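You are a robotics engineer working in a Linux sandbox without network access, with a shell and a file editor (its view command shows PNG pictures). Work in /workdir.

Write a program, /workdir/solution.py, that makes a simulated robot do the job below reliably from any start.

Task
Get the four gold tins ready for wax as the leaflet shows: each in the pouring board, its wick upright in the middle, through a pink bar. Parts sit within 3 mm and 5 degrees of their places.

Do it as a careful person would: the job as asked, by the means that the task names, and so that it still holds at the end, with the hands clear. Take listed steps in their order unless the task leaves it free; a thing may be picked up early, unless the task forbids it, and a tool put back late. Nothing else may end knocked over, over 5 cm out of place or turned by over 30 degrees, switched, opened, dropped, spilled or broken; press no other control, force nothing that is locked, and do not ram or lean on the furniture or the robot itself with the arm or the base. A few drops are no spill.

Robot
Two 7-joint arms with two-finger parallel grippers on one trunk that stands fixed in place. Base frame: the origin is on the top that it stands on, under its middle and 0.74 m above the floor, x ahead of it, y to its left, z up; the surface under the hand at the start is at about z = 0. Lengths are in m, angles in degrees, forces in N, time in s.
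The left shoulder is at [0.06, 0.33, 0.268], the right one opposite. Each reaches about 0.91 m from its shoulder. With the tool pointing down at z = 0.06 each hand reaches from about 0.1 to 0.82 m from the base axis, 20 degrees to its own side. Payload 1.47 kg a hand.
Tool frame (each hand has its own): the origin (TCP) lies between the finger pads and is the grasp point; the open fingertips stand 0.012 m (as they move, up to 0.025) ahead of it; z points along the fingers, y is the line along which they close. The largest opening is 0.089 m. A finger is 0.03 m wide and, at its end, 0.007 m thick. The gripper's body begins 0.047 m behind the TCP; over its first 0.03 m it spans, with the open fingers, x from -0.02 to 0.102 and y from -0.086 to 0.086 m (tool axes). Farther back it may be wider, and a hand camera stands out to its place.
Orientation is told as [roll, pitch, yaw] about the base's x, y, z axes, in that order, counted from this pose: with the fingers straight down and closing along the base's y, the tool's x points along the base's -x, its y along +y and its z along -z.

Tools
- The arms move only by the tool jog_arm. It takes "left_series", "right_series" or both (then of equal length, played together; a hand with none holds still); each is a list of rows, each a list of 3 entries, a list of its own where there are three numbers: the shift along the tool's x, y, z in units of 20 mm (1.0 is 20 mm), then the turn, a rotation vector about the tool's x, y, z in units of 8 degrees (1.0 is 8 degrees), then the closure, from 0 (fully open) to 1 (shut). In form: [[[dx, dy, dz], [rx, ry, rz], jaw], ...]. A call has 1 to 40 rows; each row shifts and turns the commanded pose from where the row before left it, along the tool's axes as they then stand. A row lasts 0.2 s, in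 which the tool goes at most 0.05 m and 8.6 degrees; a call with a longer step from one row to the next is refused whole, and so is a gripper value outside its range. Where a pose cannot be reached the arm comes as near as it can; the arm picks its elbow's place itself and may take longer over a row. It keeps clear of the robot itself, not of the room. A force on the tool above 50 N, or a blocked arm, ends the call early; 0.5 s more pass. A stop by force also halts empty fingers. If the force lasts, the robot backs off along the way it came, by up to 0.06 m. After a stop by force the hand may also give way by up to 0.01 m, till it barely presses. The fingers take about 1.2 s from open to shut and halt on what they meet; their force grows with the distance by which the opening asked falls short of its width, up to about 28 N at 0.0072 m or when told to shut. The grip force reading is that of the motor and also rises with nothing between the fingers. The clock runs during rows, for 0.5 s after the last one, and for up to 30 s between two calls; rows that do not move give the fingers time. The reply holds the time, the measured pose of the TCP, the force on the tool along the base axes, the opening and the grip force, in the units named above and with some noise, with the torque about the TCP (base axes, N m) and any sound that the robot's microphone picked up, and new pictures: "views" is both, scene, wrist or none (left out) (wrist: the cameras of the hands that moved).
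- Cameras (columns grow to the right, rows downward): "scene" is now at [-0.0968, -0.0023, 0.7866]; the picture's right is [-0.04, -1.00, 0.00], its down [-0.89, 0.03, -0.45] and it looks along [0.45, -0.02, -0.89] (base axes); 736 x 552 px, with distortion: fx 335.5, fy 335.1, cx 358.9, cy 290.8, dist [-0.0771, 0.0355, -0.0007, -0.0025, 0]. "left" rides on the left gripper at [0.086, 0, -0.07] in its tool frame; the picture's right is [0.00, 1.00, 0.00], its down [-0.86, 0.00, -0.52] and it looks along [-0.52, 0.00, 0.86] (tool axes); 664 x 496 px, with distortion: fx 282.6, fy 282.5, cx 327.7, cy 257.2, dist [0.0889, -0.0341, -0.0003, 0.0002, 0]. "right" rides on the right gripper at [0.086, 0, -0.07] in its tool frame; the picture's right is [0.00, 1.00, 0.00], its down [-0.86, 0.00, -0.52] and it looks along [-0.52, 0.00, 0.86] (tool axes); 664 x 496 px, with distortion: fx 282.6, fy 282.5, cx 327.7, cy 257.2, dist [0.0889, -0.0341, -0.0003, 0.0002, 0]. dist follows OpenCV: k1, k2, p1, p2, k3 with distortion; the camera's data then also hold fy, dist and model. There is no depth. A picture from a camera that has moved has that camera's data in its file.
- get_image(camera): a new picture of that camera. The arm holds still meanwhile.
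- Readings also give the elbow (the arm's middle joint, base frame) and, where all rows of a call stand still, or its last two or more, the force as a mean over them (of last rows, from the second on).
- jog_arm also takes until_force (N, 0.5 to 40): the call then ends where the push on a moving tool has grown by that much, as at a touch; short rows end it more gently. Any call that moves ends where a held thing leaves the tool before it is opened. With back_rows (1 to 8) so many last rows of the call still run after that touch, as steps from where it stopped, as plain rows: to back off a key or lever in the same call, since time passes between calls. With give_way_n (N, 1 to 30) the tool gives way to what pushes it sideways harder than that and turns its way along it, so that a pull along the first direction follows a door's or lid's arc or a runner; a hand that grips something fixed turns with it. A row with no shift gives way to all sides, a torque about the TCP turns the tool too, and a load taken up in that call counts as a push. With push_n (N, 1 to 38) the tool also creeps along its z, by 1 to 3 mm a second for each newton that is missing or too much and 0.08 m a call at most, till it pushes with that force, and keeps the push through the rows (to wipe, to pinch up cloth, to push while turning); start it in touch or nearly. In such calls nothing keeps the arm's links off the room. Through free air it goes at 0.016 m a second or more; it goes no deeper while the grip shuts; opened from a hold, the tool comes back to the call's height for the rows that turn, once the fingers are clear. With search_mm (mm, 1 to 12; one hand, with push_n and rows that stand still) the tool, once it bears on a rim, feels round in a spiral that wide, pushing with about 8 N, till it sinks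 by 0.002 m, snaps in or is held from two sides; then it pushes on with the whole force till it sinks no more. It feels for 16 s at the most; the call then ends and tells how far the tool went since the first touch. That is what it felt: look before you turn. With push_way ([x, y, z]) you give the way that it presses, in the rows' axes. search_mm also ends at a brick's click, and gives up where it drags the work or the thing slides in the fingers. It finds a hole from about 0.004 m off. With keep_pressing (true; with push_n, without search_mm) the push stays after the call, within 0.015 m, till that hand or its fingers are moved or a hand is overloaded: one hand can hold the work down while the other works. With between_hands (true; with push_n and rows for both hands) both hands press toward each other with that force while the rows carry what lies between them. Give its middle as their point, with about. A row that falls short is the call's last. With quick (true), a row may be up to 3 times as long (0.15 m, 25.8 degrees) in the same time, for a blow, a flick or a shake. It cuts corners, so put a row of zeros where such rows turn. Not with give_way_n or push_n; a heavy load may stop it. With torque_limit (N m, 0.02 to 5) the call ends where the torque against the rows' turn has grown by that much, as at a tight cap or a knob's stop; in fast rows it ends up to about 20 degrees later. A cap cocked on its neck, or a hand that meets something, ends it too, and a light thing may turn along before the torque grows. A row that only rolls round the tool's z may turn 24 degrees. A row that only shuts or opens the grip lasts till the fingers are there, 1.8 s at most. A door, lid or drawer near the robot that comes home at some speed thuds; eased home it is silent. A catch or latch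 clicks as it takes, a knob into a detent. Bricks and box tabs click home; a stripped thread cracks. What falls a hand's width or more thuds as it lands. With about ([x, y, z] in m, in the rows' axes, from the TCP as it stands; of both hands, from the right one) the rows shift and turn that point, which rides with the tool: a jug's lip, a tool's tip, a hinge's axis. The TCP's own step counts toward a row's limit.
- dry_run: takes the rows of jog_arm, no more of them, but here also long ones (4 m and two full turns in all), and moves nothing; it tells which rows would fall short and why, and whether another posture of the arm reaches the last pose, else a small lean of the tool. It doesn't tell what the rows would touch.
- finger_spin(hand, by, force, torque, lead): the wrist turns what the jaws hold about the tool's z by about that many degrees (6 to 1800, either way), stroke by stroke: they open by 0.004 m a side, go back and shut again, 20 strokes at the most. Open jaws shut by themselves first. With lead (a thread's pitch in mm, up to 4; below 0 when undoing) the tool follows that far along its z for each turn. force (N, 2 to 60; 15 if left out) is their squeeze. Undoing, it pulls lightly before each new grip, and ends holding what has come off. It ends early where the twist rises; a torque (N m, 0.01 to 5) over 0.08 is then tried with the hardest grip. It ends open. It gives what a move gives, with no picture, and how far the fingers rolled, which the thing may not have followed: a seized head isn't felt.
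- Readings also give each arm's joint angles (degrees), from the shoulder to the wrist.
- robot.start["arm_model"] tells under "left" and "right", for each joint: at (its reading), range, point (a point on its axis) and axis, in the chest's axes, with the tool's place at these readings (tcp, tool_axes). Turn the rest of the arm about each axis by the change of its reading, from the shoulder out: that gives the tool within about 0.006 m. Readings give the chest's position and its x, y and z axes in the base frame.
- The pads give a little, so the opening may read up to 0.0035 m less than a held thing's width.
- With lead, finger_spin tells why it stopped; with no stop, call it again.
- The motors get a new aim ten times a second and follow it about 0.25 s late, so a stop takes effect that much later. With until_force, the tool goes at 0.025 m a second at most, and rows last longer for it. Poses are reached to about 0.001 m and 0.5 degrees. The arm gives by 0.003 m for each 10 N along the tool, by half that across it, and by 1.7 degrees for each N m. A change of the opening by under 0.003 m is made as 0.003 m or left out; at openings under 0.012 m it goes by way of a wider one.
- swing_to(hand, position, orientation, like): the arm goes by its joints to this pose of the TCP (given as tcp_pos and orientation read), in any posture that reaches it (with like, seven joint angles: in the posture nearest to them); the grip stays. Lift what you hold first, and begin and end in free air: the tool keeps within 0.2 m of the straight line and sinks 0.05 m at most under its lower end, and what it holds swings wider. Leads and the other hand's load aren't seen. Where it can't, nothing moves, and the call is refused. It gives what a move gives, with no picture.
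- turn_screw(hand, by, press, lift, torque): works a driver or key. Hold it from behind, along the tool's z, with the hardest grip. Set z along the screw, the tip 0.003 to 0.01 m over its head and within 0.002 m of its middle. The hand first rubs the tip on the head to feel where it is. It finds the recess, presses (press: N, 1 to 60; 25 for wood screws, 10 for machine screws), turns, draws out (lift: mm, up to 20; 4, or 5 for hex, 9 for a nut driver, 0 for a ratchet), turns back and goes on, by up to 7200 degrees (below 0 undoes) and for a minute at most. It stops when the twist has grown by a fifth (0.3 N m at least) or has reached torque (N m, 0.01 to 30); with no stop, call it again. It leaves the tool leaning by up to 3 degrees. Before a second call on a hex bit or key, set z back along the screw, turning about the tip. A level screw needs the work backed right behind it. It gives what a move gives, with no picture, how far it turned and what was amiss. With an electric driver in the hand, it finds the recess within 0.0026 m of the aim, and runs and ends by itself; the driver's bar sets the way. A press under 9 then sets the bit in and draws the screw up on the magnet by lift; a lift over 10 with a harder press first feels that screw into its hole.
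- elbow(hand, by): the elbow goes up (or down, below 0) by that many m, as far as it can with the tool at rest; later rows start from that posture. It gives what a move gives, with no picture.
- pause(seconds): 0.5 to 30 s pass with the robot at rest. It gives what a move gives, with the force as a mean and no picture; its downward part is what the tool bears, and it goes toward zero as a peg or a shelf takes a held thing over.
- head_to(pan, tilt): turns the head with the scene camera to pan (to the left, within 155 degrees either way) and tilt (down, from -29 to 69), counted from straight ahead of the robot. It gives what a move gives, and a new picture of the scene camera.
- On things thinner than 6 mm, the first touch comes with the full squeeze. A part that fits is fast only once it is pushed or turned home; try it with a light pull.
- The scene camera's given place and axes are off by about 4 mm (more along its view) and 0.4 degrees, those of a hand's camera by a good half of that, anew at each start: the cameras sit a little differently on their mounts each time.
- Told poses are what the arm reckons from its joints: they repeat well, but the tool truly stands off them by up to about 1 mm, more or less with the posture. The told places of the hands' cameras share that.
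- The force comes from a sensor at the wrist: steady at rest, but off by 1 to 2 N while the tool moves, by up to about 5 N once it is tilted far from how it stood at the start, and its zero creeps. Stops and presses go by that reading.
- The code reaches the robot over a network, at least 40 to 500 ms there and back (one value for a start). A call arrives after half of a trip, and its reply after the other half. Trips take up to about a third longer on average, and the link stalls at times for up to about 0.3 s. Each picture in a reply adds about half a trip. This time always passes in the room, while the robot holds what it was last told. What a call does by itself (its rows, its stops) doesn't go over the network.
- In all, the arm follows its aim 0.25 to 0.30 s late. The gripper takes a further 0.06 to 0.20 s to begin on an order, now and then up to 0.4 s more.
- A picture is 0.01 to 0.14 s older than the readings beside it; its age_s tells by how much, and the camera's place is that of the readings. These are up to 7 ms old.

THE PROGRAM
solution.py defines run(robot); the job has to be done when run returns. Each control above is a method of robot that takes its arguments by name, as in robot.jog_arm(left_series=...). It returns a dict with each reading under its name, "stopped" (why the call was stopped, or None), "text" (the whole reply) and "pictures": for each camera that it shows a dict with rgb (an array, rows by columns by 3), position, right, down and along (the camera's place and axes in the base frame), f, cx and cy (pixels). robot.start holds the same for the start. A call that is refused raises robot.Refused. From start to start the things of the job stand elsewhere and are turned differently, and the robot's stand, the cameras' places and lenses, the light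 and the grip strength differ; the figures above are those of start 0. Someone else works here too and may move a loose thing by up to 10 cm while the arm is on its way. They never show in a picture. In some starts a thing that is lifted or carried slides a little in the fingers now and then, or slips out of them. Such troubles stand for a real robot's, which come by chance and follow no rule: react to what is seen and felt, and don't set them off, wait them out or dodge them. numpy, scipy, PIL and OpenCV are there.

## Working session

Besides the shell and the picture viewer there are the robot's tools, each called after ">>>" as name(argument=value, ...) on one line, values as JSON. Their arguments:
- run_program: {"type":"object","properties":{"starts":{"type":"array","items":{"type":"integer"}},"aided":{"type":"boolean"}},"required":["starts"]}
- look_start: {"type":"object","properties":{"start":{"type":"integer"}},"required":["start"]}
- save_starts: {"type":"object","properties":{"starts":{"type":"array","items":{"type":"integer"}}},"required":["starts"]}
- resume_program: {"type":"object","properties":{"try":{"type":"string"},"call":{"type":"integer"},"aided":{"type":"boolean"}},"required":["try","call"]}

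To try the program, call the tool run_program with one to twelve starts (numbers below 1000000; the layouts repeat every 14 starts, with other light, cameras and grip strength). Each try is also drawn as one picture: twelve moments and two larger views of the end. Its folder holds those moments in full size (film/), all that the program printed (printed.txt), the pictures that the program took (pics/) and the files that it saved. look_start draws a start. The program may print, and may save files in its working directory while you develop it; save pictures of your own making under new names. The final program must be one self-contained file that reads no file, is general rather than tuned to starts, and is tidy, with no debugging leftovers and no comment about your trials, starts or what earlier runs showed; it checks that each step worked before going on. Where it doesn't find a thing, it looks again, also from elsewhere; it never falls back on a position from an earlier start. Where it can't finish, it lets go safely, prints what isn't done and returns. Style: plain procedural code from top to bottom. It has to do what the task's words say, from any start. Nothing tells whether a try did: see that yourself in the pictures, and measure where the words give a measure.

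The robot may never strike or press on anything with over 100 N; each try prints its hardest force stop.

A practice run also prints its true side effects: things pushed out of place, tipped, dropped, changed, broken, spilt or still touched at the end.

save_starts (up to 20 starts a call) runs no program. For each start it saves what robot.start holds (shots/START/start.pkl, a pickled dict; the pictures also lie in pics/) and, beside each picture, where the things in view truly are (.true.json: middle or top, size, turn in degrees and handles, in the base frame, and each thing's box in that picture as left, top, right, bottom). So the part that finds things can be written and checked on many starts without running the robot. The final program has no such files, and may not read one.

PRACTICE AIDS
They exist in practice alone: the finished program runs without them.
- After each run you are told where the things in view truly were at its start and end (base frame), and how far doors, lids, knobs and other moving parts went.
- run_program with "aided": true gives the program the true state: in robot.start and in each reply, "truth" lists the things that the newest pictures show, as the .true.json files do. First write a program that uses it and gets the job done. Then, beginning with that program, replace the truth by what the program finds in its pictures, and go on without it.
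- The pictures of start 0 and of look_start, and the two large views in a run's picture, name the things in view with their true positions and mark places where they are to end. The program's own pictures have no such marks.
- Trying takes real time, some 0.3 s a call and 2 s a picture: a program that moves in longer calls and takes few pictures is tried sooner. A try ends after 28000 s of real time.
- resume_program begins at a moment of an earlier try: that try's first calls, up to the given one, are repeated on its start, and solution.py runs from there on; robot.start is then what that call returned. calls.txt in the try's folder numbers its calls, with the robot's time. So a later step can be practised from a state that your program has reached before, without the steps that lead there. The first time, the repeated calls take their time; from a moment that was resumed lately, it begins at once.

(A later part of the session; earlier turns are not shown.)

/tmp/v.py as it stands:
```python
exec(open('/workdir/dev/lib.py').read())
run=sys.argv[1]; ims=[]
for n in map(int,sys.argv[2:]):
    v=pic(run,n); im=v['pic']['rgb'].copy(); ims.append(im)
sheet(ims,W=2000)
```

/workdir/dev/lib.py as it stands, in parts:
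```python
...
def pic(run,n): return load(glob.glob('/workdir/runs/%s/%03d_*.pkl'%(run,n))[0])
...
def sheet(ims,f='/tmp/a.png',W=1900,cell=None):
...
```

```bash
cd /workdir; grep -n "plan\|unreach" runs/009_start20/log.txt | tail -12 | cut -c1-200; echo; grep -n "plan\|unreach" runs/009_start21/log.txt | tail -8 | cut -c1-200; echo; grep -v "  pic\|  board" runs/009_start26/log.txt | awk '/plan right bar/{f=1} f' | head -70 | cut -c1-200
```

```text
206: 351 plan right wick [253.2, -206.6, 11.9] -> 3 None cpu 0.0
207: 351 plan right wick [253.2, -206.6, 11.9] -> None None cpu 0.0
208: 351 plan left wick [253.2, -206.6, 11.9] -> 3 None cpu 0.0
209: 351 plan left wick [253.2, -206.6, 11.9] -> None None cpu 0.0
228: 374 plan right wick [253.1, -206.7, 10.8] -> 3 None cpu 0.0
229: 374 plan right wick [253.1, -206.7, 10.8] -> None None cpu 0.0
230: 374 plan left wick [253.1, -206.7, 10.8] -> 3 None cpu 0.0
231: 374 plan left wick [253.1, -206.7, 10.8] -> None None cpu 0.0
250: 396 plan right wick [253.0, -206.8, 11.1] -> 3 None cpu 0.1
251: 396 plan right wick [253.0, -206.8, 11.1] -> None None cpu 0.1
252: 396 plan left wick [253.0, -206.8, 11.1] -> 3 None cpu 0.0
253: 396 plan left wick [253.0, -206.8, 11.1] -> None None cpu 0.0

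312: 455 plan right wick [214.6, -251.5, 8.4] -> 3 None cpu 0.1
313: 455 plan right wick [214.6, -251.5, 8.4] -> None None cpu 0.1
314: 455 plan left wick [214.6, -251.5, 8.4] -> 3 None cpu 0.1
315: 455 plan left wick [214.6, -251.5, 8.4] -> None None cpu 0.1
334: 474 plan right wick [214.8, -251.3, 9.7] -> 3 None cpu 0.1
335: 474 plan right wick [214.8, -251.3, 9.7] -> None None cpu 0.1
336: 474 plan left wick [214.8, -251.3, 9.7] -> 3 None cpu 0.1
337: 474 plan left wick [214.8, -251.3, 9.7] -> None None cpu 0.1

 411 plan right bar [349.8, -328.2, 6.8] -> 0 cost 2.5 put 1.0 w 0.072/0.089 tilt 0/3 twist 186/139 cpu 0.1
 415   refit bar True [0.89] seen 1.00 strain 0.3 at [350.3, -328.3, 14.7] tilt 1.8 err [0.3, -0.3, 0.7] truetilt 0 dyaw -1.4
 415 plan right bar [350.2, -328.2, 7.0] -> 0 cost 1.8 put 1.0 w 0.072/0.089 tilt 1/1 twist 187/140 cpu 0.1
 419   refit bar True [0.9] seen 1.00 strain 0.3 at [349.5, -328.4, 13.5] tilt 1.6 err [-0.5, -0.4, -0.5] truetilt 0 dyaw -0.3
 422 take bar True 0.0724 pic 64
 427   hold moved [-1.0, 0.2, 1.2] [-0.2  2.4  0.2] at [385.4, -40.2, 110.4] tilt 2.5 err [-0.6, -0.2, -0.6] truetilt 2 dyaw -1.2
 432   stop right stopped in row 13 (right hand): the force on the tool changed by as much as was asked; the commanded pose now  [-0.0, 0.8, 4.2] [0.0, 0.2, 0.5]
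 432 bring bar True [-0.0, 0.8, 1.2] 0.072
 436   refit bar True [0.9] seen 1.00 strain 0.2 at [385.1, -39.3, 55.3] tilt 0.5 err [-0.9, -0.3, -0.7] truetilt 0 dyaw 0.3
 436   threaded 0 True
 436   in_place bar 0 True [0.5, 0.7, -0.2] tilt 0.3 twist 1.0
 436 inspect bar 0 True known at [385.1, -39.3, 55.3] tilt 0.5 err [-0.9, -0.3, -0.7] truetilt 0 dyaw 0.3 pic 66
 436 plan right bar [301.1, -350.1, 6.8] -> 1 cost 2.8 put 1.1 w 0.072/0.089 tilt 10/3 twist 184/133 cpu 0.1
 440   refit bar True [0.91] seen 1.00 strain 0.4 at [302.3, -350.4, 14.6] tilt 6.2 err [0.3, -0.4, 0.6] truetilt 0 dyaw -1.9
 440 plan right bar [301.5, -350.1, 6.9] -> 1 cost 3.3 put 1.3 w 0.072/0.089 tilt 2/6 twist 185/128 cpu 0.1
 445   refit bar True [0.92] seen 1.00 strain 0.7 at [301.8, -350.1, 13.5] tilt 1.5 err [-0.2, -0.1, -0.5] truetilt 0 dyaw 0.1
 448 take bar True 0.0724 pic 68
 451 INJECT bar [295.8, -197.5, 106.6]
 455 bring bar False [4.6, -107.0, 58.8] 0.0644
 462   refit bar True [0.93] seen 1.00 strain 0.2 at [386.0, -39.0, 55.0] tilt 0.4 err [0.0, 0.0, -1.0] truetilt 0 dyaw -0.0
 462   threaded 0 True
 462   in_place bar 0 True [0.7, 0.1, -0.4] tilt 0.4 twist 0.9
 462   refit wick True [0.7  0.87] seen 0.94 strain 0.3 at [290.0, -43.2, 52.7] tilt 0.5 err [1.0, -0.2, -0.3] truetilt 0
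 462   in_place wick 1 True [0.9, 0.5, 0.9] tilt 0.5 twist -59.9
 462   refit wick True [0.83 0.86] seen 1.00 strain 0.3 at [390.4, -134.4, 53.7] tilt 0.6 err [0.4, 0.6, 0.7] truetilt 0
 462   in_place wick 2 True [1.5, -0.9, 1.9] tilt 0.5 twist 89.6
 462   refit wick True [0.72 0.84] seen 0.92 strain 0.3 at [292.5, -138.4, 52.3] tilt 1.1 err [0.5, -0.4, -0.7] truetilt 0
 462   in_place wick 3 True [-0.3, 1.0, 0.4] tilt 1.0 twist -60.5
 475   found bar [0.82] score 0.00 seen 1.00 at [381.5, -209.8, 8.4] tilt 179.1 err [0.5, -0.8, 0.4] truetilt 180 dyaw -0.3
 475   in_place bar 1 False [-169.1, -85.2, -31.7] tilt 179.1 twist 88.6
 475   in_place bar 2 False [-73.2, 10.6, -31.7] tilt 179.1 twist 88.6
 475   in_place bar 3 False [-74.6, -85.9, -31.7] tilt 179.1 twist 88.6
 475 look_over [293.7, -151.0, 0.0] 12 ['board', 'wick mat', 'tin mat']
 475 SEARCH 11 -> 12 pics 70 72 bar None at [381.5, -209.8, 8.4] tilt 179.1 err [0.5, -0.8, 0.4] truetilt 180 dyaw -0.3
 475 plan right bar [381.5, -209.9, 16.2] -> 1 None cpu 0.1
 475 plan right bar [381.5, -209.9, 16.2] -> 2 None cpu 0.1
 475 plan right bar [381.5, -209.9, 16.2] -> 3 None cpu 0.1
 475 plan right bar [381.5, -209.9, 16.2] -> None cost 69.7 put 55.1 w 0.072/0.089 tilt 60/31 twist 289/135 cpu 0.3
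 485   refit bar True [0.88] seen 1.00 strain 0.8 at [380.8, -208.9, 7.6] tilt 174.4 err [-0.2, 0.1, -0.4] truetilt 180 dyaw -0.4
 485 plan right bar [380.9, -209.6, 15.3] -> None cost 71.7 put 58.5 w 0.072/0.089 tilt 60/36 twist 288/137 cpu 0.2
 490   refit bar True [0.87] seen 1.00 strain 0.4 at [380.8, -209.2, 7.5] tilt 176.6 err [-0.2, -0.2, -0.5] truetilt 180 dyaw -0.3
 493 take bar True 0.072 pic 74
 496 INJECT bar [344.7, -249.6, 62.3]
 500 bring bar False [29.9, 35.4, 38.6] 0.0644
 507   refit bar True [0.92] seen 1.00 strain 0.2 at [385.6, -39.1, 54.8] tilt 1.0 err [-0.4, -0.1, -1.2] truetilt 0 dyaw -0.1
 507   threaded 0 True
 507   in_place bar 0 True [0.7, 0.4, -0.2] tilt 0.9 twist 0.8
 507   refit wick True [0.75 0.86] seen 0.94 strain 0.3 at [289.7, -43.2, 52.3] tilt 0.7 err [0.7, -0.2, -0.7] truetilt 0
 507   in_place wick 1 True [0.8, 0.7, 0.8] tilt 0.7 twist -59.9
 507   refit wick True [0.79 0.85] seen 1.00 strain 0.3 at [389.9, -134.3, 53.4] tilt 0.6 err [-0.1, -0.3, 0.4] truetilt 0
 507   in_place wick 2 True [1.7, -0.7, 2.0] tilt 0.5 twist 89.4
 507   refit wick True [0.77 0.85] seen 0.91 strain 0.4 at [291.9, -138.5, 51.8] tilt 1.3 err [-0.1, -0.5, -1.2] truetilt 0
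 507   in_place wick 3 True [-0.4, 1.5, 0.2] tilt 1.2 twist -60.6
 519   found bar [0.62] score 0.00 seen 0.92 at [361.8, -190.3, 19.5] tilt 20.9 err [-0.2, 1.7, -6.5] truetilt 145 dyaw 0.6
 519   in_place bar 1 False [-146.4, -67.8, -35.3] tilt 21.1 twist -35.4
 519   in_place bar 2 False [-50.5, 28.0, -35.3] tilt 21.1 twist -35.4
 519   in_place bar 3 False [-51.9, -68.6, -35.3] tilt 21.1 twist -35.4
 519 look_over [334.7, -260.1, 0.0] 12 ['board', 'wick mat', 'tin mat']
 519 SEARCH 11 -> 12 pics 76 78 bar None at [361.8, -190.3, 19.5] tilt 20.9 err [-0.2, 1.7, -6.5] truetilt 145 dyaw 0.6
 519 plan right bar [363.0, -187.9, 12.3] -> 2 cost 15.2 put 8.7 w 0.017/0.032 tilt 20/1 twist 45/61 cpu 0.1
 523   refit bar False [0.56] seen 1.00 strain 1.7 at [361.9, -191.5, 26.5] tilt 23.6 err [-0.1, 0.5, 0.5] truetilt 145 dyaw -1.1
 523 take bar False 0.0319 pic 79
 526   refit bar True [0.86] seen 1.00 strain 0.4 at [386.6, -39.5, 55.5] tilt 1.1 err [0.6, -0.5, -0.5] truetilt 0 dyaw -0.2
 526   threaded 0 True
 526   in_place bar 0 True [1.2, -0.5, -0.8] tilt 1.1 twist 0.8
 526   refit wick True [0.79 0.84] seen 1.00 strain 0.3 at [290.1, -44.7, 53.2] tilt 0.4 err [1.1, -1.7, 0.2] truetilt 0
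 526   in_place wick 1 True [0.4, 0.0, 0.8] tilt 0.4 twist -59.9
 526   refit wick True [0.81 0.92] seen 1.00 strain 0.3 at [389.5, -135.6, 54.0] tilt 0.5 err [-0.5, -1.6, 1.0] truetilt 0
 526   in_place wick 2 True [1.8, -0.6, 1.5] tilt 0.4 twist -90.0
 526   refit wick True [0.8  0.78] seen 1.00 strain 0.2 at [293.1, -139.5, 53.3] tilt 0.2 err [1.1, -1.5, 0.3] truetilt 0
```

```bash
cd /workdir; grep -v "  pic\|  board\|in_place\|threaded\|refit wick" runs/009_start26/log.txt | awk '$1>526 && $1<660' | cut -c1-190 | head -60; python /tmp/v.py 009_start26 76 77 78; cp /tmp/a.png /tmp/b.png; python - <<'E'
exec(open('/workdir/dev/lib.py').read())
ims=[pic('009_start20',n)['pic']['rgb'] for n in (44,45)]+[pic('009_start21',n)['pic']['rgb'] for n in (60,61)]+[pic('009_start26',n)['pic']['rgb'] for n in (77,79)]
sheet(ims,W=2010)
E
```

```text
 540   found bar [0.62] score 0.00 seen 0.93 at [361.9, -191.6, 25.3] tilt 159.1 err [-0.1, 0.4, -0.7] truetilt 145 dyaw 0.6
 540 look_over [363.0, -187.9, 0.0] 12 ['board', 'wick mat', 'tin mat']
 540 SEARCH 11 -> 12 pics 81 83 bar None at [361.9, -191.6, 25.3] tilt 159.1 err [-0.1, 0.4, -0.7] truetilt 145 dyaw 0.6
 540 plan right bar [360.5, -194.0, 32.5] -> 2 None cpu 0.1
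 540 plan right bar [360.5, -194.0, 32.5] -> 3 None cpu 0.1
 540 plan right bar [360.5, -194.0, 32.5] -> 1 None cpu 0.1
 540 plan right bar [360.5, -194.0, 32.5] -> None cost 78.3 put 71.0 w 0.017/0.032 tilt 10/11 twist 218/214 cpu 0.3
 548   refit bar True [0.72] seen 0.89 strain 1.7 at [362.0, -191.2, 26.9] tilt 150.9 err [-0.0, 0.8, 0.9] truetilt 145 dyaw 0.4
 548 plan right bar [361.2, -194.9, 33.7] -> None cost 78.6 put 70.5 w 0.017/0.032 tilt 22/8 twist 233/234 cpu 0.3
 553   refit bar True [0.86] seen 0.87 strain 0.6 at [362.0, -191.6, 26.4] tilt 147.8 err [-0.0, 0.4, 0.4] truetilt 145 dyaw 0.4
 556 take bar True 0.0144 pic 85
 559   hold moved [-0.6, 1.0, 0.2] [-0.3  2.  -3.4] at [300.4, -290.7, 34.7] tilt 178.3 err [0.4, 1.3, 0.7] truetilt 171 dyaw -0.6
 562   stop right stopped in row 2 (right hand): the held thing left the tool; the commanded pose is now the measured one [0.4, 0.2, 19.3] [0.9, 0.2, 0.0]
 562 bring bar False [0.4, 0.2, 16.3] 0.0084
 569   refit bar True [0.92] seen 0.91 strain 0.2 at [386.2, -39.2, 55.3] tilt 0.4 err [0.2, -0.2, -0.7] truetilt 0 dyaw -0.1
 581   refit bar True [0.89] seen 1.00 strain 0.1 at [166.2, -307.6, 7.7] tilt 1.4 err [0.2, -0.6, -0.3] truetilt 0 dyaw 0.3
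 581   found bar [0.84] score 0.00 seen 1.00 at [301.8, -289.0, 14.6] tilt 177.3 err [0.8, 0.0, 0.6] truetilt 180 dyaw -0.4
 581 look_over [300.3, -289.8, 0.0] 12 ['board', 'wick mat', 'tin mat']
 581 SEARCH 11 -> 12 pics 88 90 bar None at [301.8, -289.0, 14.6] tilt 177.3 err [0.8, 0.0, 0.6] truetilt 180 dyaw -0.4
 581 plan right bar [302.1, -288.9, 22.3] -> 1 None cpu 0.1
 581 plan right bar [302.1, -288.9, 22.3] -> 2 None cpu 0.1
 581 plan right bar [302.1, -288.9, 22.3] -> 3 None cpu 0.1
 581 plan right bar [302.1, -288.9, 22.3] -> None cost 73.2 put 70.5 w 0.072/0.089 tilt 10/7 twist 180/172 cpu 0.4
 588   refit bar True [0.89] seen 1.00 strain 0.5 at [301.0, -289.3, 13.6] tilt 179.1 err [0.0, -0.3, -0.4] truetilt 180 dyaw -1.4
 588 plan right bar [301.0, -289.4, 21.4] -> None cost 71.3 put 64.6 w 0.072/0.089 tilt 30/59 twist 180/324 cpu 0.4
 591   refit bar True [0.89] seen 1.00 strain 0.4 at [300.8, -289.5, 13.5] tilt 177.9 err [-0.2, -0.5, -0.5] truetilt 180 dyaw -2.0
 591 plan right bar [301.1, -289.6, 21.2] -> None cost 72.4 put 65.7 w 0.072/0.089 tilt 30/62 twist 180/325 cpu 0.4
 596   refit bar True [0.88] seen 1.00 strain 0.2 at [299.5, -289.8, 12.9] tilt 179.0 err [-1.5, -0.8, -1.1] truetilt 180 dyaw -0.1
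 598 take bar True 0.0724 pic 93
 604   hold moved [0.6, 0.2, -0.4] [-0.3  2.1  0.4] at [300.2, -290.0, 43.4] tilt 88.0 err [0.2, 0.0, 0.4] truetilt 88 dyaw 0.5
 607   stop right stopped in row 5 (right hand): the force on the tool changed by as much as was asked; the commanded pose now l [0.6, -0.1, 2.2] [1.0, -1.0, -3.2]
 607 bring bar True [0.6, -0.1, -0.8] 0.0724
 610 plan right bar [303.9, -296.7, 22.7] -> 1 None cpu 0.0
 610 plan right bar [303.9, -296.7, 22.7] -> 2 None cpu 0.0
 610 plan right bar [303.9, -296.7, 22.7] -> 3 None cpu 0.0
 610 plan right bar [303.9, -296.7, 22.7] -> None cost 29.2 put 19.3 w 0.072/0.089 tilt 30/60 twist 259/308 cpu 0.3
 615   refit bar True [0.94] seen 1.00 strain 2.1 at [301.5, -292.9, 14.2] tilt 91.3 err [-0.5, -0.9, -0.8] truetilt 90 dyaw 1.0
 615 plan right bar [305.6, -299.5, 14.3] -> None cost 49.4 put 46.6 w 0.072/0.089 tilt 10/11 twist 303/301 cpu 0.2
 618   refit bar True [0.91] seen 1.00 strain 0.5 at [301.0, -292.1, 14.7] tilt 88.2 err [-1.0, -0.1, -0.3] truetilt 90 dyaw 0.6
 618 plan right bar [305.1, -298.7, 14.4] -> None cost 48.8 put 46.2 w 0.072/0.089 tilt 10/8 twist 303/298 cpu 0.2
 623   refit bar True [0.93] seen 1.00 strain 0.1 at [301.4, -292.5, 14.2] tilt 88.6 err [-0.6, -0.5, -0.8] truetilt 90 dyaw 0.9
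 626 take bar True 0.072 pic 97
 627   hold moved [-0.4, 0.1, 0.6] [-0.  -1.6 -0. ] at [300.4, -289.9, 34.1] tilt 91.7 err [0.4, 0.1, 0.1] truetilt 92 dyaw -0.2
 630   stop right stopped in row 5 (right hand): the force on the tool changed by as much as was asked; the commanded pose now l [0.4, 0.1, 1.9] [1.0, -0.1, -0.2]
 630 bring bar True [0.4, 0.1, -1.1] 0.072
 633 plan right bar [303.9, -296.7, 14.8] -> 1 None cpu 0.0
 633 plan right bar [303.9, -296.7, 14.8] -> 2 None cpu 0.0
 633 plan right bar [303.9, -296.7, 14.8] -> 3 None cpu 0.0
 633 plan right bar [303.9, -296.7, 14.8] -> None cost 48.4 put 46.5 w 0.072/0.089 tilt 0/0 twist 291/291 cpu 0.2
 636   refit bar True [0.92] seen 1.00 strain 0.3 at [300.2, -289.5, 14.6] tilt 88.8 err [-0.8, 0.5, -0.4] truetilt 90 dyaw 0.1
 636 plan right bar [304.1, -296.2, 14.4] -> None cost 48.0 put 46.8 w 0.072/0.089 tilt 1/1 twist 290/289 cpu 0.2
 640   refit bar True [0.94] seen 1.00 strain 0.3 at [300.7, -290.0, 13.9] tilt 90.6 err [-0.3, 0.0, -1.1] truetilt 90 dyaw -0.4
 642 take bar True 0.072 pic 100
 644   hold moved [-1.3, -0.2, 1.3] [ 0.3 -3.1 -0.3] at [300.4, -291.6, 33.2] tilt 92.8 err [0.4, -0.6, -0.8] truetilt 91 dyaw 0.4
 647   stop right stopped in row 5 (right hand): the force on the tool changed by as much as was asked; the commanded pose now l [0.2, 0.2, 1.6] [0.7, -0.1, -0.1]
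 647 bring bar True [0.2, 0.2, -1.4] 0.072
 650 plan right bar [303.9, -296.7, 14.8] -> 1 None cpu 0.0
 650 plan right bar [303.9, -296.7, 14.8] -> 2 None cpu 0.0
 650 plan right bar [303.9, -296.7, 14.8] -> 3 None cpu 0.0
 650 plan right bar [303.9, -296.7, 14.8] -> None cost 48.3 put 46.5 w 0.072/0.089 tilt 0/0 twist 291/291 cpu 0.2
```

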